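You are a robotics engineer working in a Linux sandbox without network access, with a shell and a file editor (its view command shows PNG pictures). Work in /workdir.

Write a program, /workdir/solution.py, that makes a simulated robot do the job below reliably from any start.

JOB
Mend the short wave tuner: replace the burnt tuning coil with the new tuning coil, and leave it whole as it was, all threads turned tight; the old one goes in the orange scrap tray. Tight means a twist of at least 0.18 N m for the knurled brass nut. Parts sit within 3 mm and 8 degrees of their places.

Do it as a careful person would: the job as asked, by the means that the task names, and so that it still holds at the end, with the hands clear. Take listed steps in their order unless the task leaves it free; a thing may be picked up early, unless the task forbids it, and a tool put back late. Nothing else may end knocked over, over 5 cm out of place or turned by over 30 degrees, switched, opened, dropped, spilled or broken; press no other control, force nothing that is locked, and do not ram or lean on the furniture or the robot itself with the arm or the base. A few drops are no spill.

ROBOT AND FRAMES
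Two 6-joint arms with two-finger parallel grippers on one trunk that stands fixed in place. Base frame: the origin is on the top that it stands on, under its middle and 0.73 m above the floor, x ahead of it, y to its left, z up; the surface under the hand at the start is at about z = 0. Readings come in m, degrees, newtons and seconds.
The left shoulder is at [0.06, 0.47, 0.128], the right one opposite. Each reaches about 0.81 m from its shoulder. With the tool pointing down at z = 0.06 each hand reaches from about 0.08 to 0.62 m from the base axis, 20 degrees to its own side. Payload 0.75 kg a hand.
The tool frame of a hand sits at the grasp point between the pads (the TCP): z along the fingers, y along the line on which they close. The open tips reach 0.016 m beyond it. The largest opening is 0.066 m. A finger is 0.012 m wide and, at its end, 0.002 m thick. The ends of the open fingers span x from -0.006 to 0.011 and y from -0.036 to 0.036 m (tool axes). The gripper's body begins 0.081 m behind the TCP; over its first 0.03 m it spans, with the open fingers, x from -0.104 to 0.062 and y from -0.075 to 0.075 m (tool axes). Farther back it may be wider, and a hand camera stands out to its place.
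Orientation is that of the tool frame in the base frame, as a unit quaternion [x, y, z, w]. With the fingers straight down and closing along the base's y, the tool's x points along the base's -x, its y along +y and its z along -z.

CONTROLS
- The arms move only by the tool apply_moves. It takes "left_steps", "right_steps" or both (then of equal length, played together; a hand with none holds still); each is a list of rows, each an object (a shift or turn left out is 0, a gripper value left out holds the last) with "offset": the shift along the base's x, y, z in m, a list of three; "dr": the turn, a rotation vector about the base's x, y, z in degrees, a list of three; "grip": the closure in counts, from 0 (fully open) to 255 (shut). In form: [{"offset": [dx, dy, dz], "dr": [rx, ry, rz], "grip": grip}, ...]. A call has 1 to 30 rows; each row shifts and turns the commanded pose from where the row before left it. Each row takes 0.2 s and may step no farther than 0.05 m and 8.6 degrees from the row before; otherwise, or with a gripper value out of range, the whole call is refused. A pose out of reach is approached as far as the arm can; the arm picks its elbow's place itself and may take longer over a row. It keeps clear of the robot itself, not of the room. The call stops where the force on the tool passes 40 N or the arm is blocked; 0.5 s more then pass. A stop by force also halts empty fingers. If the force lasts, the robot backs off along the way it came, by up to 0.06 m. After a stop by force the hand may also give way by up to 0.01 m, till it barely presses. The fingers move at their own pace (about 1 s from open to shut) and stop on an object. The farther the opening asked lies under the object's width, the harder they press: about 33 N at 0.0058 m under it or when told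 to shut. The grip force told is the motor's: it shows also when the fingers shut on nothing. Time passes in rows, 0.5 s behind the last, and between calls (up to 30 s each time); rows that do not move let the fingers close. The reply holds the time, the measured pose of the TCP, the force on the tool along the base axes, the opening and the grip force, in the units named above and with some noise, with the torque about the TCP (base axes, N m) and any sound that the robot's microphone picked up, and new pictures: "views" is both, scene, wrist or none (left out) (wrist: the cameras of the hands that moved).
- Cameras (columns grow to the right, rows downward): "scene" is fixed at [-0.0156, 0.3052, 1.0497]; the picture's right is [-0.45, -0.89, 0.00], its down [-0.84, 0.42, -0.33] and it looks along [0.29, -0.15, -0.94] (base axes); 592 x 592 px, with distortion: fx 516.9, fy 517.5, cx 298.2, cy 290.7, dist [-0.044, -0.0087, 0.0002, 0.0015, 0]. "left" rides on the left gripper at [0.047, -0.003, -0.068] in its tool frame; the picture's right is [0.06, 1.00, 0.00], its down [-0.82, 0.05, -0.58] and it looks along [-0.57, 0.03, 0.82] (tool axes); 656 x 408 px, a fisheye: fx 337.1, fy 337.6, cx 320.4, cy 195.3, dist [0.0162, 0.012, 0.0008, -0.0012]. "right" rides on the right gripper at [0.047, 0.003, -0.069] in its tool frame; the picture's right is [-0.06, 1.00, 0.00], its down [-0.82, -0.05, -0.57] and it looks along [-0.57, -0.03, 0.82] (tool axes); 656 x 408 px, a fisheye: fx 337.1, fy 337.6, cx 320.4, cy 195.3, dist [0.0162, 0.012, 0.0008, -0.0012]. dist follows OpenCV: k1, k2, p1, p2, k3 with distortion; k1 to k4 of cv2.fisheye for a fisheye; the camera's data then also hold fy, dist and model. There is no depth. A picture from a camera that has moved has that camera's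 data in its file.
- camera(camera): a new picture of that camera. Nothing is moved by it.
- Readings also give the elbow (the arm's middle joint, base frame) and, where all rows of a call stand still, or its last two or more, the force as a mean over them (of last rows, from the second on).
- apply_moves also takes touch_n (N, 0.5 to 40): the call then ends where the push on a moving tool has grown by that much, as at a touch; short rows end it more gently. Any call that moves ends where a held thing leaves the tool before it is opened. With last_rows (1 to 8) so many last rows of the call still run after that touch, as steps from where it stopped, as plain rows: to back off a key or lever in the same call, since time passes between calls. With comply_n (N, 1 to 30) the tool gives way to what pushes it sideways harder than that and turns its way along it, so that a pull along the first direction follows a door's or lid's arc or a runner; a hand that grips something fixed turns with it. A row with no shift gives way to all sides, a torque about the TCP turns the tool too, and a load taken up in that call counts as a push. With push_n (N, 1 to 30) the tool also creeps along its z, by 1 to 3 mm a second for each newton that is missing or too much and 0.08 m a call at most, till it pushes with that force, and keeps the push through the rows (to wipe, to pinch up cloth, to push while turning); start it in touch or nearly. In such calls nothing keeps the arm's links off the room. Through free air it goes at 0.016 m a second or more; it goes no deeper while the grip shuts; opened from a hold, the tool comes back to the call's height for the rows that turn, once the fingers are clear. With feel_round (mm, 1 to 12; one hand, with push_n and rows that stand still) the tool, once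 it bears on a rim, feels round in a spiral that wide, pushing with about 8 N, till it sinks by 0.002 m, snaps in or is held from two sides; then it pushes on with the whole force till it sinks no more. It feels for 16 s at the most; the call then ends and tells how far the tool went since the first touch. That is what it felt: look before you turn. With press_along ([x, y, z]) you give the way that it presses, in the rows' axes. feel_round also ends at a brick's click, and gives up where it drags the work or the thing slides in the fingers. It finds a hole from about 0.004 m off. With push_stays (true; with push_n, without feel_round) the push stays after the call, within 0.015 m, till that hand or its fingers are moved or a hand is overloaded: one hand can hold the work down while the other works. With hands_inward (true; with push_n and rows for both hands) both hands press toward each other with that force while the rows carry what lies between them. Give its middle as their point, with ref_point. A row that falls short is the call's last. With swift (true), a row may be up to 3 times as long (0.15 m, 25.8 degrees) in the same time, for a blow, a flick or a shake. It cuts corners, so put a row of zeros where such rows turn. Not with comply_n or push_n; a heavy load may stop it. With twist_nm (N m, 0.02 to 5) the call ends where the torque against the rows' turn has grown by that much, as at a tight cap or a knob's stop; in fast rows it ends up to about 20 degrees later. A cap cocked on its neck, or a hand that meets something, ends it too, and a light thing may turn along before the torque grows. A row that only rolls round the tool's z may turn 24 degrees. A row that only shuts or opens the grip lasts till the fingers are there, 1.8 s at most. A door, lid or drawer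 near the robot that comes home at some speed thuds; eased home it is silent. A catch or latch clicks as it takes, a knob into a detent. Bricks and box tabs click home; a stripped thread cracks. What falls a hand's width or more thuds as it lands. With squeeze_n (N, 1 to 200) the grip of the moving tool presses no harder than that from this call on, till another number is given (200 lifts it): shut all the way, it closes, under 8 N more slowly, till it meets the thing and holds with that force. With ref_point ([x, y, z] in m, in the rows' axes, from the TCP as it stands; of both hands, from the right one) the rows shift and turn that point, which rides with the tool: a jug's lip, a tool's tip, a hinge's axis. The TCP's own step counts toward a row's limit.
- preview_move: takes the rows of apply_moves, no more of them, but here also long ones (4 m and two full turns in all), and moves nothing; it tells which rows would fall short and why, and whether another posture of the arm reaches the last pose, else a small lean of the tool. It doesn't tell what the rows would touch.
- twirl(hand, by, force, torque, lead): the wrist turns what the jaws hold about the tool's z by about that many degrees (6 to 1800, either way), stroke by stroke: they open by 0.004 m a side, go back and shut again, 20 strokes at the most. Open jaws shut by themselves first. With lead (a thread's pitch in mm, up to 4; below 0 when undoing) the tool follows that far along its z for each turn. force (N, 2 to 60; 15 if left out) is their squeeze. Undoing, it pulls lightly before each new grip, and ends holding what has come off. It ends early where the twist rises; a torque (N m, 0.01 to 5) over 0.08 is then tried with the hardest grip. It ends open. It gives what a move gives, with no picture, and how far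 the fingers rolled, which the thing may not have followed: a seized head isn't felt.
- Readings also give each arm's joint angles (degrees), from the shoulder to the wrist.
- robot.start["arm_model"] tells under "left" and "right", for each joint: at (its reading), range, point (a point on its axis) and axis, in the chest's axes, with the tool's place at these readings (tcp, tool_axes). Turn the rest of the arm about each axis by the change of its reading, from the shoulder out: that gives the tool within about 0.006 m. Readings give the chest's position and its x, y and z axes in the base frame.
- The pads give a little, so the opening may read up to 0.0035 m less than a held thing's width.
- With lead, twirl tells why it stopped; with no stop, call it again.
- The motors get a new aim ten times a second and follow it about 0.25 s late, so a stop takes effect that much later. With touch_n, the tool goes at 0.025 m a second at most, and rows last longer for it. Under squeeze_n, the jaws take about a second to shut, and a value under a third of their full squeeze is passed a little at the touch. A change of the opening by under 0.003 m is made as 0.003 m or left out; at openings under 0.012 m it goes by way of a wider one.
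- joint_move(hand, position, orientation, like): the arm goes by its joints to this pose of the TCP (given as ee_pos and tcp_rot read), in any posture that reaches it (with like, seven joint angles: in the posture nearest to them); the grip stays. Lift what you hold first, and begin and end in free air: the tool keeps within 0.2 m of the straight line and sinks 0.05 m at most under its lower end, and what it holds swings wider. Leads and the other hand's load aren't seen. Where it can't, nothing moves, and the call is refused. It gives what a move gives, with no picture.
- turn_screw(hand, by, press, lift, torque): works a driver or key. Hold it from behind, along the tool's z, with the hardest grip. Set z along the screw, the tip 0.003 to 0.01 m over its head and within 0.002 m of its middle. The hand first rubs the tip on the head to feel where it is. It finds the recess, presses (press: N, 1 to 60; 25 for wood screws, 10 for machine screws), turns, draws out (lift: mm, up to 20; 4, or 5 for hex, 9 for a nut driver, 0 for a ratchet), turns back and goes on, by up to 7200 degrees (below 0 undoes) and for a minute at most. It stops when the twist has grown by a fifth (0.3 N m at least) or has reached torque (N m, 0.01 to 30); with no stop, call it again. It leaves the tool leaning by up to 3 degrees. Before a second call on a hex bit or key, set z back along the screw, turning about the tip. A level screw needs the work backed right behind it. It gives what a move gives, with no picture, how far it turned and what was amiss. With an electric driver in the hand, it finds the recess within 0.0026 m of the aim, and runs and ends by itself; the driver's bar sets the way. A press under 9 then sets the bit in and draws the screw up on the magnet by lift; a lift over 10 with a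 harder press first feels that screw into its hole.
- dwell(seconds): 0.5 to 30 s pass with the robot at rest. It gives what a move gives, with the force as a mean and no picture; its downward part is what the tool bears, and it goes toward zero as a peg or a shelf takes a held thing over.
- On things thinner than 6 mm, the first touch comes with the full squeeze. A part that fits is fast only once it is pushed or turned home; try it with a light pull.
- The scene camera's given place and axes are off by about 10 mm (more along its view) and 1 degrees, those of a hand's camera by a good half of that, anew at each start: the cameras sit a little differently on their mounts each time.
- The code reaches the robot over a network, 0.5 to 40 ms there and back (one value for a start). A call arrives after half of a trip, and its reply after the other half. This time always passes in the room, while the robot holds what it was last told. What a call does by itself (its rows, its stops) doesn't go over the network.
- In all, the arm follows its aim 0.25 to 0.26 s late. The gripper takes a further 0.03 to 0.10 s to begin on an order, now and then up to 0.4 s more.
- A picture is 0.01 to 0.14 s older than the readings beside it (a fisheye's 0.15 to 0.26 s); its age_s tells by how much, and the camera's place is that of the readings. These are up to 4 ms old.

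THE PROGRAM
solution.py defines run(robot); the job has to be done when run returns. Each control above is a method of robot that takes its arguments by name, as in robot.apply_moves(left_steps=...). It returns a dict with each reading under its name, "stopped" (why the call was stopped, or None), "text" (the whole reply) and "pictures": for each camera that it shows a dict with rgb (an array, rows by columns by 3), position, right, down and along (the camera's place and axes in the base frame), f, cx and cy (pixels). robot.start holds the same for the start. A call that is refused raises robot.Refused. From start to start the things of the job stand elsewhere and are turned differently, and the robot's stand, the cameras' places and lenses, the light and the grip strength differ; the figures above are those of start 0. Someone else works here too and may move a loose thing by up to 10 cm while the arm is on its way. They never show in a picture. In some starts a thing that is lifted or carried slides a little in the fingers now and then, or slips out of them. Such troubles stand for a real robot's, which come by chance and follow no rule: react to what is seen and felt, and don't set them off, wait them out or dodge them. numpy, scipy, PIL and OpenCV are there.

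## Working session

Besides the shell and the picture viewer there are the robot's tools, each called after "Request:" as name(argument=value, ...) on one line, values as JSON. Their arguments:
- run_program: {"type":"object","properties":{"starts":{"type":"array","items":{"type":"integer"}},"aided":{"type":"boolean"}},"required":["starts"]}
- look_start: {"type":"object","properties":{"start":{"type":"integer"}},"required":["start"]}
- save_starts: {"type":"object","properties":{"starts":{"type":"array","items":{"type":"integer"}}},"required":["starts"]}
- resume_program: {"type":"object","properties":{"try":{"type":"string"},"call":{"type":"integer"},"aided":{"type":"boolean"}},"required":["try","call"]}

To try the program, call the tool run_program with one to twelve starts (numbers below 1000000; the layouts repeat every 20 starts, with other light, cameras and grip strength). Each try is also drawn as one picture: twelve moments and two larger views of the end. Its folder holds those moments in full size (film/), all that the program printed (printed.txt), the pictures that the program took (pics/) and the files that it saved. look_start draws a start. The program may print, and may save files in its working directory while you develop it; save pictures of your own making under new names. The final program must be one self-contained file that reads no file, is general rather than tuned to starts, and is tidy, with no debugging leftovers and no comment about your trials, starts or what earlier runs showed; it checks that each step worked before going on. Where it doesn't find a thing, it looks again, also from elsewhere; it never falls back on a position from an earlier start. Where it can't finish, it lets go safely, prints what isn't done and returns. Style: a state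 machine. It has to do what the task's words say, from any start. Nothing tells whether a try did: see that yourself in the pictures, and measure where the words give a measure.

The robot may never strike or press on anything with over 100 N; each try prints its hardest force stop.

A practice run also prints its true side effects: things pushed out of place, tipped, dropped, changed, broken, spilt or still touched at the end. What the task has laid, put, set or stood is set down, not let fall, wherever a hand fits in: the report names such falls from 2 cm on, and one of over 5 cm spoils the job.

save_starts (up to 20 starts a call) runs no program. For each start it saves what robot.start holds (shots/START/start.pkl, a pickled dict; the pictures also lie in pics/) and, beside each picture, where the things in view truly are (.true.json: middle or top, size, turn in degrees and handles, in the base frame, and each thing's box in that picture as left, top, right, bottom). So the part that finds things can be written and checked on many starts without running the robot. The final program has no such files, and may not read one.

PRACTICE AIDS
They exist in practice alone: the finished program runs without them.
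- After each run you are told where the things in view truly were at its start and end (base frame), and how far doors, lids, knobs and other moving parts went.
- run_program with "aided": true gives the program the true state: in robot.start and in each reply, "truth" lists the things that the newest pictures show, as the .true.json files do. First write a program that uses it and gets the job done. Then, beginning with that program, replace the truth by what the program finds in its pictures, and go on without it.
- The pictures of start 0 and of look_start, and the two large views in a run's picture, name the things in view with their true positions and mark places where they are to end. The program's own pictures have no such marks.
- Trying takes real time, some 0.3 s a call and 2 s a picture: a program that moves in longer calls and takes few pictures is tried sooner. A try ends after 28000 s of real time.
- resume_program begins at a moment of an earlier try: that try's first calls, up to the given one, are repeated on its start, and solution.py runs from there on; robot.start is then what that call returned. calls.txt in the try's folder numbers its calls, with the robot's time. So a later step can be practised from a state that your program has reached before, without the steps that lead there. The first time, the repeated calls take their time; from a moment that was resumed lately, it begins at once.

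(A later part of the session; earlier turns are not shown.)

```bash
cd /workdir; wc -l dev/*.py; cat dev/build.sh; cat dev/p1_geometry.py dev/p2_arm.py
```

```text
    29 dev/base0.py
    31 dev/base1.py
   106 dev/debug.py
     5 dev/ed.py
    56 dev/fit_finger.py
    58 dev/fit_tuner.py
    37 dev/kin.py
    51 dev/lib.py
    17 dev/mont.py
   117 dev/p1_geometry.py
   283 dev/p2_arm.py
   269 dev/p3_vision.py
   232 dev/p4_things.py
    92 dev/p5_survey.py
    92 dev/p6_room.py
   179 dev/p7_bench.py
   273 dev/p8_hands.py
   249 dev/p9_job.py
    13 dev/plot.py
    20 dev/t_cap.py
    34 dev/t_coil.py
    17 dev/t_dims.py
    22 dev/t_dims2.py
    12 dev/t_dims3.py
    26 dev/t_hold.py
     9 dev/t_log.py
    35 dev/t_plan.py
    35 dev/t_sag.py
    21 dev/t_search.py
    13 dev/t_stiff.py
    18 dev/t_survey.py
    82 dev/vis0.py
    25 dev/x1.py
    22 dev/x2.py
    15 dev/x3.py
    28 dev/x4.py
    27 dev/x5.py
    14 dev/x6.py
   161 dev/x_common.py
    26 dev/x_tight.py
  2851 total
#!/bin/bash
# usage: build.sh [extra files]; concatenates the parts into solution.py
cd /workdir
cat dev/p[0-9]*.py "$@" > solution.py
python3 -c "import ast;ast.parse(open('solution.py').read())" && wc -l solution.py
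"""Mend the short wave tuner: change its burnt tuning coil for the new one.

The hand cameras measure everything against the tuner itself, which also tells
how far each arm truly is from its readings.  A state machine then takes off
the nut, the can and the burnt coil, and puts on the new coil, the can and the
nut.  Lengths are in metres, angles in radians unless a name says otherwise.
"""
from collections import namedtuple
from itertools import product

import cv2
import numpy as np
from scipy.ndimage import gaussian_filter1d
from scipy.spatial.distance import cdist
from scipy.spatial.transform import Rotation

MM = 0.001
DEG = np.pi / 180
X, Y, Z = np.eye(3)


class Trouble(Exception):
    """A step did not work out."""


# ---------------------------------------------------------------- geometry

def turn(vector):
    return cv2.Rodrigues(np.asarray(vector, float))[0]


def turn_of(matrix):
    return Rotation.from_matrix(matrix).as_rotvec()


def norm(v):
    return np.linalg.norm(v, axis=-1)


def unit(v):
    return v / np.maximum(norm(v), 1e-12)[..., None]


def cross(a, b):
    return a[..., [1, 2, 0]] * b[..., [2, 0, 1]] - a[..., [2, 0, 1]] * b[..., [1, 2, 0]]


def heading(v):
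    return np.arctan2(v[1], v[0])


def level(angle):
    return np.array([np.cos(angle), np.sin(angle), 0.0])


def wrap(angle, period=2 * np.pi):
    return (angle + period / 2) % period - period / 2


def swing(a, b):
    """The shortest turn that takes direction a to direction b."""
    axis = cross(a, b)
    return turn(unit(axis) * np.arctan2(norm(axis), a @ b))


class Pose:
    """A place and a turn; pose @ other chains poses or carries points."""

    def __init__(self, p=(0, 0, 0), R=np.eye(3)):
        self.p, self.R = np.array(p, float), R

    def __matmul__(self, other):
        if isinstance(other, Pose):
            return Pose(self.p + self.R @ other.p, self.R @ other.R)
        return np.asarray(other) @ self.R.T + self.p

    def __add__(self, shift):
        return Pose(self.p + shift, self.R)

    def __sub__(self, shift):
        return Pose(self.p - shift, self.R)

    def change_from(self, other):
        return np.r_[self.p - other.p, turn_of(self.R @ other.R.T)]

    def moved(self, change):
        return Pose(self.p + change[:3], turn(change[3:]) @ self.R)

    def inv(self):
        return Pose(-self.R.T @ self.p, self.R.T)

    @property
    def axis(self):
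        return self.R[:, 2]


def upright(p, yaw=0.0):
    return Pose(p, turn(Z * yaw))


def pointing(p, yaw, lean=0.0):
    """A tool pose, fingers down, whose camera looks to `yaw`; `lean` lifts the tips that way."""
    return Pose(p, turn(Z * yaw) @ turn(-Y * lean) @ np.diag([-1.0, 1.0, -1.0]))


def lever(arm):
    """How a small shift and turn about one point read at another point, `arm` away."""
    matrix = np.eye(6)
    matrix[:3, 3:] = cross(np.eye(3), arm).T
    return matrix


def spread(shift, angle):
    """Covariance of a pose from its standard deviations."""
    return np.diag(np.r_[np.broadcast_to(shift, 3), np.broadcast_to(angle, 3)] ** 2)


# ---------------------------------------------------------------- the arms

JOINTS = [0, 1, 3, 4, 5, 6]
WRIST, ALL_JOINTS = [3, 4, 5], [0, 1, 2, 3, 4, 5]
OPENING = 0.066
STIFFNESS = np.array([43.0, 265.0, 227.0, 10.0, 37.0, 10.4])
FRICTION_BAND = np.array([0.27, 0.6, 0.45, 0.15, 0.18, 0.35]) * DEG
# Joint zeros, shift of the arm's foot, give of shoulder and elbow, camera shift and turn.
ERROR_SIZES = np.r_[np.array([1.2, 1.0, 1.2, 3.0, 2.0, 3.0]) * DEG, [4 * MM] * 3, [0.005] * 2,
                    4 * MM, 4 * MM, 7 * MM, [0.4 * DEG] * 3]


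class Arm:
    """Kinematics of one arm, with the errors of its readings as far as they are known.

    `q` holds the joint readings and `aim` the commanded joints.  They differ by
    the arm's droop and by a slack that friction keeps within `band` of `bias`.
    """

    def __init__(self, name, start):
        model, chest = start["arm_model"][name], np.array(start["chest position"])
        self.name = name
        self.zero = np.array(model["at"])[JOINTS] * DEG
        self.limits = np.array(model["range"])[JOINTS] * DEG
        self.points = np.array(model["point"])[JOINTS] + chest
        self.axes = unit(np.array(model["axis"])[JOINTS])
        self.tcp = Pose(model["tcp"] + chest, Rotation.from_matrix(np.transpose(model["tool_axes"])).as_matrix())
        self.shoulder = self.points[1]
        self.side = np.sign(self.shoulder[1])
        self.clockwise = np.sign(self.axes[5] @ self.tcp.axis)
        self.errors = np.zeros(len(ERROR_SIZES))
        self.bias, self.band = np.zeros(6), FRICTION_BAND.copy()
        self.held = None
        self.read(start)
        self.given_mount = self.chain(self.q)[0].inv() @ camera_pose(start["pictures"][name])
        self.aim = self.q + self.droop(self.q)
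        aimed, _, axes = self.chain(self.aim)
        off_plumb = pointing(aimed.p, 0.0).change_from(aimed)[3:]
        if norm(off_plumb) < 2 * DEG:
            self.aim += self.band * (np.linalg.pinv(axes.T * self.band) @ off_plumb)

    @property
    def rolled(self):
        return self.clockwise * self.q[5]

    def spans(self, part):
        return abs(self.width - 2 * part.radius + 1 * MM) < 4 * MM

    def read(self, reply):
        key = self.name + "_"
        pose = Pose(reply[key + "ee_pos"], Rotation.from_quat(reply[key + "tcp_rot"]).as_matrix())
        coarse = np.array(reply[key + "joint angles"])[JOINTS] * DEG
        at, joints, axes = self.chain(coarse)
        weights = np.r_[[1 / (0.1 * MM)] * 3, [1 / (0.05 * DEG)] * 3]
        rows = self.jacobian(at.p, joints, axes) * weights[:, None]
        self.q = coarse + np.linalg.solve(rows.T @ rows + np.eye(6) / (0.04 * DEG) ** 2,
                                          rows.T @ (weights * pose.change_from(at)))
        self.width = reply[key + "gripper_width"]
        self.force = np.array(reply[key + "wrist_force"])
        self.twist = -np.array(reply[key + "ft_torque"]) @ pose.axis

    def chain(self, q):
        """The tool's pose as read at joint angles q, with each joint's place and axis."""
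        R, t, joints, axes = np.eye(3), np.zeros(3), [], []
        for point, axis, angle in zip(self.points, self.axes, q - self.zero):
            joints.append(R @ point + t)
            axes.append(R @ axis)
            R = R @ turn(axis * angle)
            t = joints[-1] - R @ point
        return Pose(t, R) @ self.tcp, np.array(joints), np.array(axes)

    @staticmethod
    def jacobian(point, joints, axes):
        return np.vstack([cross(axes, point - joints).T, axes.T])

    def true_chain(self, q):
        angles = q + self.errors[:6]
        angles[1:3] += self.errors[9:11] * (q - self.zero)[1:3]
        pose, joints, axes = self.chain(angles)
        return pose + self.errors[6:9], joints + self.errors[6:9], axes

    @property
    def tool(self):
        return self.true_chain(self.q)[0]

    @property
    def mount(self):
        return self.given_mount.moved(self.errors[11:])

    @property
    def slack(self):
        return self.aim - self.q - self.droop(self.q) - self.bias

    def droop(self, q):
        """How far the command has to lead the joints to carry the arm's own weight."""
        tool, joints, axes = self.chain(q)
        torques = np.zeros(6)
        for count, point, weight in ((2, joints[2], 8.2), (3, joints[4], 6.5), (6, tool @ (-0.1 * Z), 1.2)):
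            torques[:count] += weight * cross(axes, point - joints)[:count, 2]
        return torques / STIFFNESS

    def strain(self, force, point=np.zeros(3)):
        """How far the command has to lead the joints for the tool's `point` to exert `force`."""
        tool, joints, axes = self.chain(self.q)
        return self.jacobian(tool @ point, joints, axes)[:3].T @ force / STIFFNESS

    def learn(self, before):
        """Takes the friction's bias and band from where a free move has ended."""
        moved, slack = self.q - before, self.slack
        way = np.where(np.abs(moved) > 0.08 * DEG, np.sign(moved), np.sign(slack) * (np.abs(slack) > self.band))
        surprise = np.clip(slack - way * self.band, -0.6 * DEG, 0.6 * DEG) * np.abs(way)
        self.bias = self.bias + 0.4 * surprise
        self.band = np.clip(self.band + 0.15 * way * surprise, 0.3 * FRICTION_BAND, 2.5 * FRICTION_BAND)

    def sensitivity(self, q, point):
        """How each error moves a pose at `point` that rides with the camera."""
        tool, joints, axes = self.true_chain(q)
        by_joint = self.jacobian(point, joints, axes)
        by_mount = lever(point - tool @ self.mount.p) @ np.kron(np.eye(2), tool.R)
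        return np.hstack([by_joint, np.eye(6)[:, :3], (by_joint * (q - self.zero))[:, 1:3], by_mount])

    def solve(self, pose, seed, chain=None):
        """Joint readings near `seed` that truly put the tool at `pose`, or None."""
        q = seed.copy()
        for _ in range(15):
            at, joints, axes = (chain or self.true_chain)(q)
            miss = pose.change_from(at)
            if np.abs(miss).max() < 2e-5:
                return q
            rows = self.jacobian(at.p, joints, axes)
            step = np.linalg.solve(rows.T @ rows + 1e-5 * np.eye(6), rows.T @ miss)
            q += step * min(1, 0.5 / np.abs(step).max())
        return None

    def posture(self, pose):
        """Joint readings for `pose` with the elbow up and a positive wrist bend, or None."""
        wrist = pose @ (self.tcp.inv() @ self.points[4])
        if norm(wrist - self.shoulder) > norm(np.diff(self.points[[1, 2, 4]], axis=0)).sum() - 2 * MM:
            return None
        swung = wrap(heading(wrist - self.shoulder) - heading(self.points[4] - self.shoulder))
        q = np.array([self.zero[0] + swung * self.axes[0, 2], 0, 90 * DEG, 0, 90 * DEG, 0])
        for _ in range(5):
            _, joints, axes = self.true_chain(q)
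            step = np.linalg.lstsq(self.jacobian(joints[4], joints, axes)[:3, :3], wrist - joints[4], rcond=None)[0]
            q[:3] += step * min(1, 0.6 / max(np.abs(step).max(), 1e-9))
        at, _, axes = self.true_chain(q)
        q[3] = np.arctan2(cross(at.axis, pose.axis) @ axes[3], at.axis @ pose.axis)
        q[4] = np.arccos(np.clip(axes[3] @ pose.axis, -1, 1))
        at, _, axes = self.true_chain(q)
        q[5] = turn_of(swing(pose.axis, at.axis) @ pose.R @ at.R.T) @ axes[5]
        q = self.solve(pose, q)
        if q is not None:
            q[[3, 5]] = wrap(q[[3, 5]])
        return q

    def postures(self, poses):
        """Postures for a row of nearby poses, up to the first that is out of reach."""
        found = [self.posture(poses[0])]
        for pose in poses[1:]:
            if self.ease(found[-1]) > 0:
                found.append(self.solve(pose, found[-1]))
        return found

    def ease(self, q):
        """How far posture q is from joint limits, a stretched elbow and a straight wrist."""
        if q is None:
            return -np.inf
        return min((q - self.limits[:, 0]).min(), (self.limits[:, 1] - q).min(),
                   (q[2] - 12 * DEG) / 2, q[4] - 10 * DEG, 130 * DEG - abs(q[3]))

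    def line(self, goal, q):
        """Postures along the straight line from posture q to the true pose `goal`, or None."""
        here = self.true_chain(q)[0]
        change = goal.change_from(here)
        count = int(max(norm(change[:3]) / 0.012, norm(change[3:]) / (5 * DEG))) + 1
        path = []
        for k in range(1, count + 1):
            q = self.solve(here.moved(change * k / count), q)
            if q is None or (q < self.limits[:, 0]).any() or (q > self.limits[:, 1]).any():
                return None
            path.append(q)
        return path


class Robot:
    """The robot's calls, with moves in true places and the joints' friction allowed for."""

    def __init__(self, link):
        self.link = link
        self.left, self.right = Arm("left", link.start), Arm("right", link.start)
        self.arms = (self.left, self.right)
        self.at_rest = True

    def other(self, arm):
        return self.right if arm is self.left else self.left

    def call(self, name, **arguments):
        reply = getattr(self.link, name)(**arguments)
        if "left_ee_pos" in reply:
            for arm in self.arms:
                arm.read(reply)
        self.at_rest = name in ("dwell", "camera")
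        return reply

    def picture(self, arm):
        if not self.at_rest:
            self.call("dwell", seconds=0.6)
        return self.call("camera", camera=arm.name)["pictures"][arm.name]

    def grip(self, arm, width, squeeze=200):
        counts = int(round(255 * (1 - np.clip(width / OPENING, 0, 1))))
        self.call("apply_moves", **{arm.name + "_steps": [{"grip": counts}]}, squeeze_n=squeeze)

    def command(self, arm, aims):
        """Plays one row for each commanded posture; tells whether all of them ran."""
        poses = [arm.chain(q)[0] for q in [arm.aim] + list(aims)]
        rows = [b.change_from(a) for a, b in zip(poses, poses[1:])]
        steps = [{"offset": row[:3].tolist(), "dr": (row[3:] / DEG).tolist()} for row in rows]
        for first in range(0, len(steps), 30):
            reply = self.call("apply_moves", **{arm.name + "_steps": steps[first:first + 30]})
            if reply["stopped"] or "out of reach" in reply["text"]:
                arm.aim = arm.q if reply["stopped"] else arm.q + arm.droop(arm.q) + arm.bias
                return False
        arm.aim = aims[-1]
        return True

    def shift_aim(self, arm, change, rows):
        return self.command(arm, np.linspace(arm.aim, arm.aim + change, rows + 1)[1:])

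    def follow(self, arm, path, pace=0.03, free=True):
        """Goes through the postures of `path`, at about `pace` metres a row."""
        before, slack, aims = arm.q, arm.slack, [arm.aim]
        for last, q in zip([arm.q] + list(path), path):
            still = np.abs(q - last) < 0.02 * DEG
            slack = np.where(still, np.clip(slack, -arm.band, arm.band), np.sign(q - last) * arm.band)
            aims.append(q + arm.droop(q) + arm.bias + slack)
        aims = np.array(aims)
        poses = [arm.chain(q)[0] for q in aims]
        changes = np.array([b.change_from(a) for a, b in zip(poses, poses[1:])])
        costs = np.max([norm(changes[:, :3]) / pace, norm(changes[:, 3:]) / min(7 * DEG, 5 * pace),
                        np.abs(np.diff(aims, axis=0)).max(1) / (7 * DEG)], axis=0)
        marks = np.r_[0, np.cumsum(costs + 1e-9)]
        speeds = np.r_[0.5, np.ones(int(np.ceil(marks[-1]))), 0.4]
        stops = np.cumsum(speeds) / speeds.sum() * marks[-1]
        done = self.command(arm, np.transpose([np.interp(stops, marks, column) for column in aims.T]))
        if done and free:
            arm.learn(before)
        return done

    def go(self, arm, goal, pace=0.02, free=True):
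        path = arm.line(goal, arm.q)
        if path is None or not self.follow(arm, path, pace, free):
            raise Trouble(f"the {arm.name} hand did not get where it had to go")

    def settle(self, arm, goal, across=0.7 * MM, height=1 * MM, angle=1 * DEG, point=np.zeros(3), tries=10):
        """Corrects the pose at the tool's `point`, by the light wrist joints where they suffice."""
        tolerance = np.array([across, across, height, angle, angle, angle])
        for attempt in range(tries + 1):
            tool, joints, axes = arm.true_chain(arm.q)
            miss = np.r_[goal @ point - tool @ point, goal.change_from(tool)[3:]] / tolerance
            if max(norm(miss[:2]), np.abs(miss[2:]).max()) < 1:
                return True
            if attempt == tries:
                return False
            rows = arm.jacobian(tool @ point, joints, axes) / tolerance[:, None]
            for chosen in (WRIST, [0] + WRIST, [0, 2] + WRIST, ALL_JOINTS):
                step = np.zeros(6)
                step[chosen] = np.linalg.lstsq(rows[:, chosen], miss, rcond=None)[0]
                if np.abs(miss - rows @ step).max() < 0.75:
                    break
            self.follow(arm, [arm.q + step])

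    def exert(self, arm, force, point=np.zeros(3), rows=4):
        """Leans the command so that the tool, where it is, exerts about `force`."""
        strain = arm.strain(force, point)
        friction = arm.band * np.clip(strain / (0.3 * arm.band), -1, 1)
        return self.shift_aim(arm, strain + friction - arm.slack, rows)

    def roll(self, arm, angle, step=20 * DEG):
        """Turns the tool clockwise about its own axis, by the last joint alone."""
        return self.shift_aim(arm, np.eye(6)[5] * arm.clockwise * angle, int(np.ceil(abs(angle) / step)))
```

```bash
cd /workdir; cat dev/p3_vision.py dev/p4_things.py
```

```text
# ---------------------------------------------------------------- pictures

BOARD_COLOUR = np.array([0.49, 0.645, 0.765], np.float32)
# A finger's outline from its far edge over the tip to its near edge; y counts from the pad.
FINGER = np.array([[-18.5, 4.74, -30], [-1.28, -0.14, 16.43], [8.83, 0.14, 17.11], [15.65, 18.3, -20]]) * MM

# Points on a thing's outline, the outline's direction, the way out of the thing, and a
# test of the colours inside and outside.
Edges = namedtuple("Edges", "points along outward test")
Fit = namedtuple("Fit", "pose information found share")


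def camera_pose(picture):
    axes = np.transpose([picture["right"], picture["down"], picture["along"]])
    return Pose(picture["position"], Rotation.from_matrix(axes).as_matrix())


def blueness(colour):
    return (colour[..., 2] - colour[..., 0]) / (colour.sum(-1) + 0.05)


def greenness(colour):
    return (colour[..., 1] - (colour[..., 0] + colour[..., 2]) / 2) / (colour.sum(-1) + 0.05)


def brightness(colour):
    return colour.mean(-1)


def finger_outline(width, side):
    return (FINGER + Y * width / 2) * [1, side, 1]


class View:
    """A hand camera's picture, balanced by the board's blue, and the camera's pose."""

    def __init__(self, picture, arm, gain=None):
        self.arm, self.q, self.width = arm, arm.q, arm.width
        self.focal = np.array([picture["f"], picture["fy"]])
        self.centre = np.array([picture["cx"], picture["cy"]])
        self.lens = np.r_[np.array(picture["dist"])[3::-1], 1]
        image = picture["rgb"].astype(np.float32) / 255
        self.size = np.array(image.shape[1::-1])
        self.gain = self.balance(image, gain)
        self.image = image * self.gain
        self.covered = np.zeros(image.shape[:2], np.uint8)
        self.place()

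    @staticmethod
    def balance(image, before):
        colours = cv2.blur(image, (5, 5))[::3, ::3].reshape(-1, 3)
        blue = blueness(colours)
        least = max(0.05, 0.6 * np.percentile(blue, 95))
        board = colours[(blue > least) & (brightness(colours) > 0.25)]
        if before is not None and len(board) < 0.06 * len(colours):
            return before
        return BOARD_COLOUR / np.median(board, 0) if len(board) else np.ones(3, np.float32)

    def place(self):
        """Takes the camera's pose, and what the fingers hide, from the arm's calibration."""
        self.tool = self.arm.true_chain(self.q)[0]
        self.pose = self.tool @ self.arm.mount
        self.hidden = self.covered.copy()
        for side in (1, -1):
            far, tip, near, back = self.tool @ finger_outline(self.width, side)
            shares = np.linspace(0, 1, 12)[:, None]
            rim = self.project(np.vstack([tip + (far - tip) * 1.8 * shares[::-1], near + (back - near) * 1.75 * shares]))
            outer = 2 * self.size[0] * np.sign(rim[-1, 0] - rim[12, 0])
            rim = np.vstack([rim, rim[-1] + [outer, 0], rim[-1] + [outer, 2000], rim[0] + [0, 2000]])
            cv2.fillPoly(self.hidden, [rim.round().astype(np.int32)], 1)
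        self.hidden = cv2.dilate(self.hidden, np.ones((7, 7), np.uint8))

    def cover(self, points):
        """Counts what lies behind the hull of these points as hidden."""
        cv2.fillConvexPoly(self.covered, cv2.convexHull(self.project(points).round().astype(np.int32)), 1)
        self.place()

    def project(self, points):
        local = (points - self.pose.p) @ self.pose.R
        off_axis = norm(local[..., :2]) + 1e-12
        angle = np.arctan2(off_axis, local[..., 2])
        radius = angle * np.polyval(self.lens, np.minimum(angle, 1.6) ** 2)
        return local[..., :2] * (radius / off_axis)[..., None] * self.focal + self.centre

    def rays(self, pixels):
        flat = (pixels - self.centre) / self.focal
        radius = angle = norm(flat) + 1e-12
        for _ in range(6):
            angle = radius / np.polyval(self.lens, angle ** 2)
        local = np.concatenate([flat * (np.sin(angle) / radius)[..., None], np.cos(angle)[..., None]], -1)
        return local @ self.pose.R.T

    def at_height(self, pixels, z):
        rays = self.rays(pixels)
        return self.pose.p + rays * ((z - self.pose.p[2]) / np.minimum(rays[..., 2], -0.02))[..., None]

    def reach(self, point, doubt):
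        """How many pixels a search has to cover for a thing at `point` with this covariance."""
        return max(7.0, 1.5 * np.sqrt(np.trace(doubt[:3, :3])) * self.focal[0] / norm(point - self.pose.p))

    def shows(self, pixels, hiding=True):
        inside = ((pixels > 3) & (pixels < self.size - 4)).all(-1)
        if hiding:
            index = np.clip(pixels, 0, self.size - 1).astype(int)
            inside &= self.hidden[index[..., 1], index[..., 0]] == 0
        return inside

    def colours(self, pixels):
        flat = np.asarray(pixels, np.float32).reshape(len(pixels), -1, 2)
        sampled = cv2.remap(self.image, flat, None, cv2.INTER_LINEAR, borderMode=cv2.BORDER_REPLICATE)
        return sampled.reshape(pixels.shape[:-1] + (3,))

    def crossings(self, pixels, normals, reach, test):
        """Offsets along the normals at which edges pass `test`; infinite where there is none."""
        offsets = np.arange(-reach - 3, reach + 3.01, 0.5)
        lines = pixels[:, None] + offsets[:, None] * normals[:, None]
        aside = 1.2 * (normals[:, ::-1] * [1, -1])[:, None]
        colours = (self.colours(lines - aside) + self.colours(lines) + self.colours(lines + aside)) / 3
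        slope = norm(gaussian_filter1d(colours, 1.5, axis=1, order=1))
        before, after = np.roll(slope, 1, 1), np.roll(slope, -1, 1)
        peaks = (slope >= before) & (slope > after) & (slope > 0.008) & (np.abs(offsets) <= reach)
        peaks &= slope > 0.6 * cv2.dilate(slope, np.ones((1, 11), np.uint8))
        peaks &= test(np.roll(colours, 5, 1), np.roll(colours, -5, 1))
        finer = 0.25 * (before - after) / np.minimum(before - 2 * slope + after, -1e-9)
        return np.where(peaks, offsets + finer, np.inf)


def measure(view, outline, pose, reach, hiding):
    """For each point of the outline in sight: how a move of the thing shifts it, and the edges near it."""
    rows, offsets = [np.zeros((0, 6))], [np.zeros((0, int(4 * reach) + 13))]
    for edges in outline(pose.inv() @ view.pose.p):
        points = pose @ edges.points
        pixels = view.project(points)
        seen = view.shows(pixels, hiding)
        if not seen.any():
            continue
        points, pixels = points[seen], pixels[seen]
        slopes = np.stack([view.project(points + 1e-5 * e) - pixels for e in np.eye(3)], -1) / 1e-5
        along, outward = (np.einsum("nij,nj->ni", slopes, v[seen] @ pose.R.T) for v in (edges.along, edges.outward))
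        normals = unit(along[:, ::-1] * [1, -1])
        normals *= np.sign((normals * outward).sum(1))[:, None]
        pull = np.einsum("ni,nij->nj", normals, slopes)
        rows.append(np.hstack([pull, cross(points - pose.p, pull)]))
        offsets.append(view.crossings(pixels, normals, reach, edges.test))
    return np.vstack(rows), np.vstack(offsets)


def fit(views, outline, guess, doubt, reach, hiding=True):
    """The pose near `guess` (covariance `doubt`) at which an outline lies on the pictures' edges."""
    pose, prior = guess, np.linalg.inv(doubt)
    for reach in [r for r in (48, 32, 20, 12, 7, 4) if r <= reach] + [3, 3]:
        measured = [measure(view, outline, pose, reach, hiding) for view in views]
        rows, offsets = (np.vstack(part) for part in zip(*measured))
        change, noise = np.zeros(6), max(0.6, reach / 6)
        for scale in np.geomspace(reach * 0.7, max(0.8, reach / 5), 6):
            misses = offsets - (rows @ change)[:, None]
            misses = np.clip(misses[np.arange(len(rows)), np.abs(misses).argmin(1)], -1e3, 1e3)
            weights = 1 / (1 + (misses / scale) ** 2) ** 2 / noise ** 2
            information = rows.T @ (rows * weights[:, None])
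            change += np.linalg.solve(information + prior,
                                      rows.T @ (weights * misses) - prior @ (pose.change_from(guess) + change))
        pose = pose.moved(change)
    found = int((np.abs(misses) < 1.2).sum())
    return Fit(pose, information, found, found / max(len(rows), 1))


def match(view, outline, pose, shifts, depth):
    """Scores each shift of a thing from `pose` by the colours `depth` inside and outside its outline."""
    score = np.zeros(len(shifts))
    for edges in outline(pose.inv() @ view.pose.p):
        if len(edges.points):
            points, along, outward = pose @ edges.points[::2], edges.along[::2] @ pose.R.T, edges.outward[::2] @ pose.R.T
            across = unit(cross(along, points - view.pose.p))
            across *= depth * np.sign((across * outward).sum(1))[:, None]
            inside, outside = (view.project(points + side * across + shifts[:, None]) for side in (-1, 1))
            passed = edges.test(view.colours(inside), view.colours(outside))
            score += ((view.shows(inside) & view.shows(outside)) * (passed - 0.25)).sum(1)
    return score


def merit(found):
    return found.found * found.share


def best_fit(view, outline, guesses, shifts, depth, doubt, keep=4):
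    """The best fit from the `keep` most promising of the guesses, each tried at all shifts."""
    scores = [match(view, outline, guess, shifts, depth) for guess in guesses]
    ranked = sorted(zip(scores, guesses), key=lambda pair: -pair[0].max())[:keep]
    starts = [guess + shifts[score.argmax()] for score, guess in ranked]
    fits = [fit([view], outline, start, doubt, view.reach(start.p, spread(depth, 0))) for start in starts]
    return max(fits, key=merit)


def grid(u, v, count):
    steps = np.arange(-count, count + 1)
    return (steps[:, None, None] * u + steps[:, None] * v).reshape(-1, 3)


def segment(a, b, outward, test, step=4 * MM):
    count = max(2, int(norm(b - a) / step))
    points = a + (np.arange(count)[:, None] + 0.5) / count * (b - a)
    return Edges(points, np.tile(unit(b - a), (count, 1)), np.tile(outward, (count, 1)), test)


def ring(radius, z, test, count=48):
    angles = np.arange(count) * 2 * np.pi / count
    outward = np.stack([np.cos(angles), np.sin(angles), 0 * angles], 1)
    return Edges(radius * outward + Z * z, cross(Z, outward), outward, test)


def only(edges, keep):
    return Edges(edges.points[keep], edges.along[keep], edges.outward[keep], edges.test)


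def half_ring(eye, radius, z, test, near, count=48):
    """The half of a cylinder's rim that faces the eye, or the other half."""
    edges = ring(radius, z, test, count)
    facing = (unit(eye[:2] - edges.points[:, :2]) * edges.outward[:, :2]).sum(1)
    return only(edges, facing > 0.12 if near else facing < -0.12)


def flanks(eye, radius, low, high, test, step=2 * MM):
    """The two straight sides of a cylinder round the z axis."""
    if norm(eye[:2]) < 1.05 * radius:
        return []
    aside = np.arccos(radius / norm(eye[:2]))
    outwards = [level(heading(eye) + side * aside) for side in (1, -1)]
    return [segment(radius * o + Z * low, radius * o + Z * high, o, test, step) for o in outwards]


def seam(eye, radius, z, outward, test):
    """The visible half of a circle on a cylinder's side."""
    edges = half_ring(eye, radius, z, test, True)
    return edges._replace(outward=np.tile(outward, (len(edges.points), 1)))


def cylinder_outline(eye, radius, low, high, test, step=2 * MM):
    """The silhouette of a cylinder round the z axis: its top end, its bottom end and its sides."""
    rims = [half_ring(eye, radius, z, test, False) if (eye[2] - z) * way > 0 else seam(eye, radius, z, way * Z, test)
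            for z, way in ((high, 1), (low, -1))]
    return rims + flanks(eye, radius, low, high, test, step)


def box_outline(eye, low, high, rounding, test):
    """The silhouette of a box with rounded edges."""
    low, high, edges = low + rounding, high - rounding, []
    for k, s, t in product(range(3), (-1, 1), (-1, 1)):
        i, j = (k + 1) % 3, (k + 2) % 3
        a = low.copy()
        a[i], a[j] = (high if s > 0 else low)[i], (high if t > 0 else low)[j]
        sight = eye - a
        if (sight[i] * s > rounding) != (sight[j] * t > rounding):
            along = np.eye(3)[k]
            outward = unit(cross(along, sight))
            outward *= np.sign(outward[i] * s + outward[j] * t)
            a += rounding * outward
            edges.append(segment(a, a + along * (high - low), outward, test))
    return edges


def behind_cylinder(eye, points, radius, low, high):
    """Which points a cylinder round the z axis hides from the eye."""
    sight = points - eye
    shares = np.sort((np.array([low, high]) - eye[2]) / np.where(sight[:, 2:] == 0, 1e-9, sight[:, 2:]), 1)
    first, last = np.maximum(shares[:, 0], 0), np.minimum(shares[:, 1], 1)
    closest = np.clip(-(sight[:, :2] @ eye[:2]) / ((sight[:, :2] ** 2).sum(1) + 1e-12), first, last)
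    return (first < last) & (norm(eye[:2] + closest[:, None] * sight[:, :2]) < radius)


# ---------------------------------------------------------------- the things

# The tuner's frame has its origin under the rod, at the height of the base frame.
BOARD_TOP, TRAY_FLOOR, DECK, ROD_TOP = 0.010, 0.014, 0.056, 0.141
ROD_RADIUS = 2.9 * MM
CAPACITOR = np.array([[-0.025, 0.08, DECK], [0.035, 0.12, 0.094]])


def is_board(colour):
    return blueness(colour) > 0.1


def is_case(colour):
    return (np.abs(blueness(colour) - 0.03) < 0.045) & (np.abs(brightness(colour) - 0.45) < 0.22)


def is_brass(colour):
    return (blueness(colour) < -0.15) & (greenness(colour) > 0.022)


def is_orange(colour):
    return (blueness(colour) < -0.22) & (greenness(colour) < -0.01)


def is_wood(colour):
    return (np.abs(blueness(colour) + 0.17) < 0.1) & (np.abs(greenness(colour) - 0.005) < 0.022)


def is_pale(colour):
    return (np.abs(blueness(colour)) < 0.075) & (brightness(colour) > 0.5)


def is_burnt(colour):
    return (brightness(colour) < 0.33 + 0.2 * (blueness(colour) < -0.03)) & (np.abs(blueness(colour) + 0.06) < 0.11)


def is_metal(colour):
    return (np.abs(blueness(colour) - 0.02) < 0.09) & (brightness(colour) > 0.33)


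def ends(colour):
    """The test for an edge at which a colour ends."""
    return lambda inside, outside: colour(inside) & ~colour(outside)


def meets(colour, other):
    return lambda inside, outside: colour(inside) & other(outside)


def pale_edge(inside, outside):
    return is_pale(inside) & (norm(inside - outside) > 0.16)


def hole_edge(inside, outside):
    return is_pale(inside) & ((brightness(outside) < 0.7 * brightness(inside)) | is_brass(outside))


def finger_edge(inside, outside):
    return (brightness(inside) < 0.33) & (brightness(outside) > brightness(inside) + 0.12)


def fingers(width):
    def outline(eye):
        edges = []
        for side in (1, -1):
            corners = finger_outline(width, side)
            for a, b in zip(corners, corners[1:]):
                edges.append(segment(a + 0.07 * (b - a), b - 0.07 * (b - a), a + b - 2 * corners.mean(0),
                                     finger_edge, 1.5 * MM))
        return edges
    return outline


def hole(eye):
    """The rim of the bore in a part's top face."""
    rim = ring(3.66 * MM, 0.0, hole_edge, 20)
    return [rim._replace(outward=-rim.outward)] if eye[2] > 0.25 * norm(eye) else []


class Block:
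    """A box that stands on the board."""

    def __init__(self, name, colour, low, high, rounding, test):
        self.name, self.colour, self.rounding, self.test = name, colour, rounding, test
        self.low, self.high = np.array(low), np.array(high)
        self.size = min(self.high[:2] - self.low[:2]) / 2
        self.doubt = spread([self.size / 5, self.size / 5, 3 * MM], [1 * DEG, 1 * DEG, 8 * DEG])

    def outline(self, eye):
        return box_outline(eye, self.low, self.high, self.rounding, self.test)

    def solid(self, pose):
        return Box(pose, self.low, self.high)

    def rests(self, view, pixel, ground):
        """The poses in which the thing would show at `pixel`."""
        middle = view.at_height(pixel, self.high[2]) - Z * self.high[2]
        centred = Pose((self.low + self.high) * [-0.5, -0.5, 0])
        return [upright(middle, yaw) @ centred for yaw in np.arange(-90, 270, 12) * DEG]


class Part:
    """A round part; its frame lies in the middle of its top face, with z out of that face.

    The rod enters its bore at the depth `mouth`.  Laid on the rod, its top comes
    to the height `loose`, and pressed or screwed down to the height `home`.
    """

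    pins, squeeze = 0.0, 200
    doubt = spread([4 * MM, 4 * MM, 2.5 * MM], [1.5 * DEG, 1.5 * DEG, 8 * DEG])

    def __init__(self):
        self.size = self.radius
        self.length = self.height + self.pins

    def solid(self, pose):
        return Cylinder(pose, self.radius, -self.length, 0)

    def spheres(self, pose):
        centres = pose @ (-Z * self.length * np.array([[1], [3], [5]]) / 6)
        return np.c_[centres, [np.hypot(self.radius, self.length / 6)] * 3]

    def grasp(self, tilt, beyond):
        """The tool's pose in the part's frame, with the grip point `beyond` the tool's centre."""
        return pointing(-Z * self.grip_depth, 0.0, tilt) @ Pose(-Z * beyond)

    def standing(self, place):
        return Pose(place + Z * self.length)

    def lying(self, place, way):
        """The part on its side over `place`, with its top towards the heading `way`."""
        return Pose(place + Z * self.radius + level(way) * self.length / 2, turn(Z * way) @ turn(Y * np.pi / 2))

    def rests(self, view, pixel, ground):
        """The poses in which the part would show at `pixel`."""
        top, side = (view.at_height(pixel, ground + rise) - Z * rise for rise in (self.length, self.radius))
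        return [self.standing(top)] + [self.lying(side, way) for way in np.arange(0, 360, 15) * DEG]


class Nut(Part):
    name, colour = "nut", staticmethod(is_brass)
    radius, height, grip_depth, beyonds = 12.55 * MM, 13 * MM, 6.5 * MM, (12.5 * MM,)
    mouth, home, loose = 13 * MM, ROD_TOP, ROD_TOP + 5.5 * MM

    def outline(self, eye):
        return cylinder_outline(eye, self.radius, -self.height, 0, ends(is_brass))


class Can(Part):
    name, colour = "can", staticmethod(is_pale)
    radius, height, grip_depth, beyonds = 26.05 * MM, 72 * MM, 20 * MM, (7 * MM,)
    mouth, home, loose, squeeze = 2 * MM, 0.128, 0.128, 14

    def outline(self, eye):
        edges = cylinder_outline(eye, self.radius, -self.height, 0, meets(is_metal, is_board), 5 * MM)
        if eye[2] > 0.15 * norm(eye):
            edges[0] = ring(self.radius, 0, pale_edge, 64)
        return edges + hole(eye)


class Coil(Part):
    radius, height, grip_depth, beyonds = 16 * MM, 52 * MM, 19 * MM, (7 * MM, 11 * MM, 14 * MM)
    mouth, home, loose, pins = 52 * MM, 0.118, 0.126, 8 * MM


class NewCoil(Coil):
    name, colour = "new coil", staticmethod(is_orange)

    def outline(self, eye):
        first, last, joint = -12 * MM, -44 * MM, meets(is_pale, is_orange)
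        return (cylinder_outline(eye, self.radius, -self.height, 0, pale_edge)[:2] + hole(eye)
                + flanks(eye, self.radius, first, 0, pale_edge) + flanks(eye, self.radius, -self.height, last, pale_edge)
                + flanks(eye, self.radius + 0.3 * MM, last, first, ends(is_orange))
                + [seam(eye, self.radius, first, -Z, joint), seam(eye, self.radius, last, Z, joint)])


class BurntCoil(Coil):
    name, colour = "burnt coil", staticmethod(is_burnt)

    def outline(self, eye):
        return cylinder_outline(eye, self.radius, -self.height, 0, ends(is_burnt))


NUT, CAN, NEW, BURNT = Nut(), Can(), NewCoil(), BurntCoil()
TUNER = Block("tuner", is_case, (-0.06, -0.055, 0.016), (0.06, 0.135, DECK), 4 * MM, meets(is_case, is_board))
TRAY = Block("scrap tray", is_orange, (-0.05, -0.065, BOARD_TOP), (0.05, 0.065, 0.04), 4 * MM, ends(is_orange))
STAND = Block("coil stand", is_wood, (-0.025, -0.025, BOARD_TOP), (0.025, 0.025, 0.02), 0.5 * MM, ends(is_wood))


def rod_outline(eye, low):
    """The rod from its chamfered tip down to the height `low`."""
    high = ROD_TOP - 1.8 * MM
    return (flanks(eye, ROD_RADIUS, low, high, ends(is_brass), max(0.8 * MM, (high - low) / 20))
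            + [half_ring(eye, 1.9 * MM, ROD_TOP, ends(is_brass), False, 20)])


def stripe_heading(view, pose):
    """The heading of the red stripe on a coil's top face, which lies over its pins; or None."""
    angles, radii = np.arange(0, 360) * DEG, np.linspace(6, 13, 8) * MM
    flat = radii[:, None] * np.stack([np.cos(angles), np.sin(angles), 0 * angles], 1)[:, None]
    pixels = view.project(upright(pose.p) @ flat)
    colours = view.colours(pixels)
    redness = np.where(view.shows(pixels) & ~is_brass(colours), -greenness(colours) - blueness(colours) / 3, np.nan)
    redness = np.nan_to_num(redness - np.nanmedian(redness)).mean(1)
    profile = gaussian_filter1d(redness[:180] + redness[180:], 3, mode="wrap")
    weights = np.maximum(profile - profile.max() / 2, 0)
    return np.angle(weights @ np.exp(2j * angles[:180])) / 2 if profile.max() > 0.04 else None


def patches(view, thing, count=5):
    """Pixels in the middle of patches that have about the thing's colour and size."""
    mask = thing.colour(cv2.blur(view.image, (3, 3))).astype(np.uint8)
    mask = cv2.morphologyEx(mask, cv2.MORPH_CLOSE, np.ones((5, 5), np.uint8)) * (view.hidden == 0)
    depth = cv2.distanceTransform(np.pad(mask, 1), cv2.DIST_L2, 5)[1:-1, 1:-1]
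    peaks = (depth > 2.5) & (depth == cv2.dilate(depth, np.ones((15, 15), np.uint8)))
    pixels = np.argwhere(peaks)[:, ::-1].astype(float)
    places = view.at_height(pixels, 0.03)
    sizes = depth[peaks] * norm(places - view.pose.p) / view.focal[0] / thing.size
    chosen = []
    for k in np.argsort(np.abs(sizes - 0.9)):
        apart = all(norm(places[k] - places[other]) > 1.3 * thing.size for other in chosen)
        if apart and 0.25 < sizes[k] < 2.2 and norm(places[k] - view.pose.p) < 0.6:
            chosen.append(k)
    return pixels[chosen[:count]]


def search(view, thing, outline, guesses, doubt):
    """The best fit of a thing at or near one of the guessed poses, which may be far off."""
    step = max(2.5 * MM, thing.size / 6)
    return best_fit(view, outline, guesses, grid(X * step, Y * step, int(thing.size / step)), step, doubt)
```

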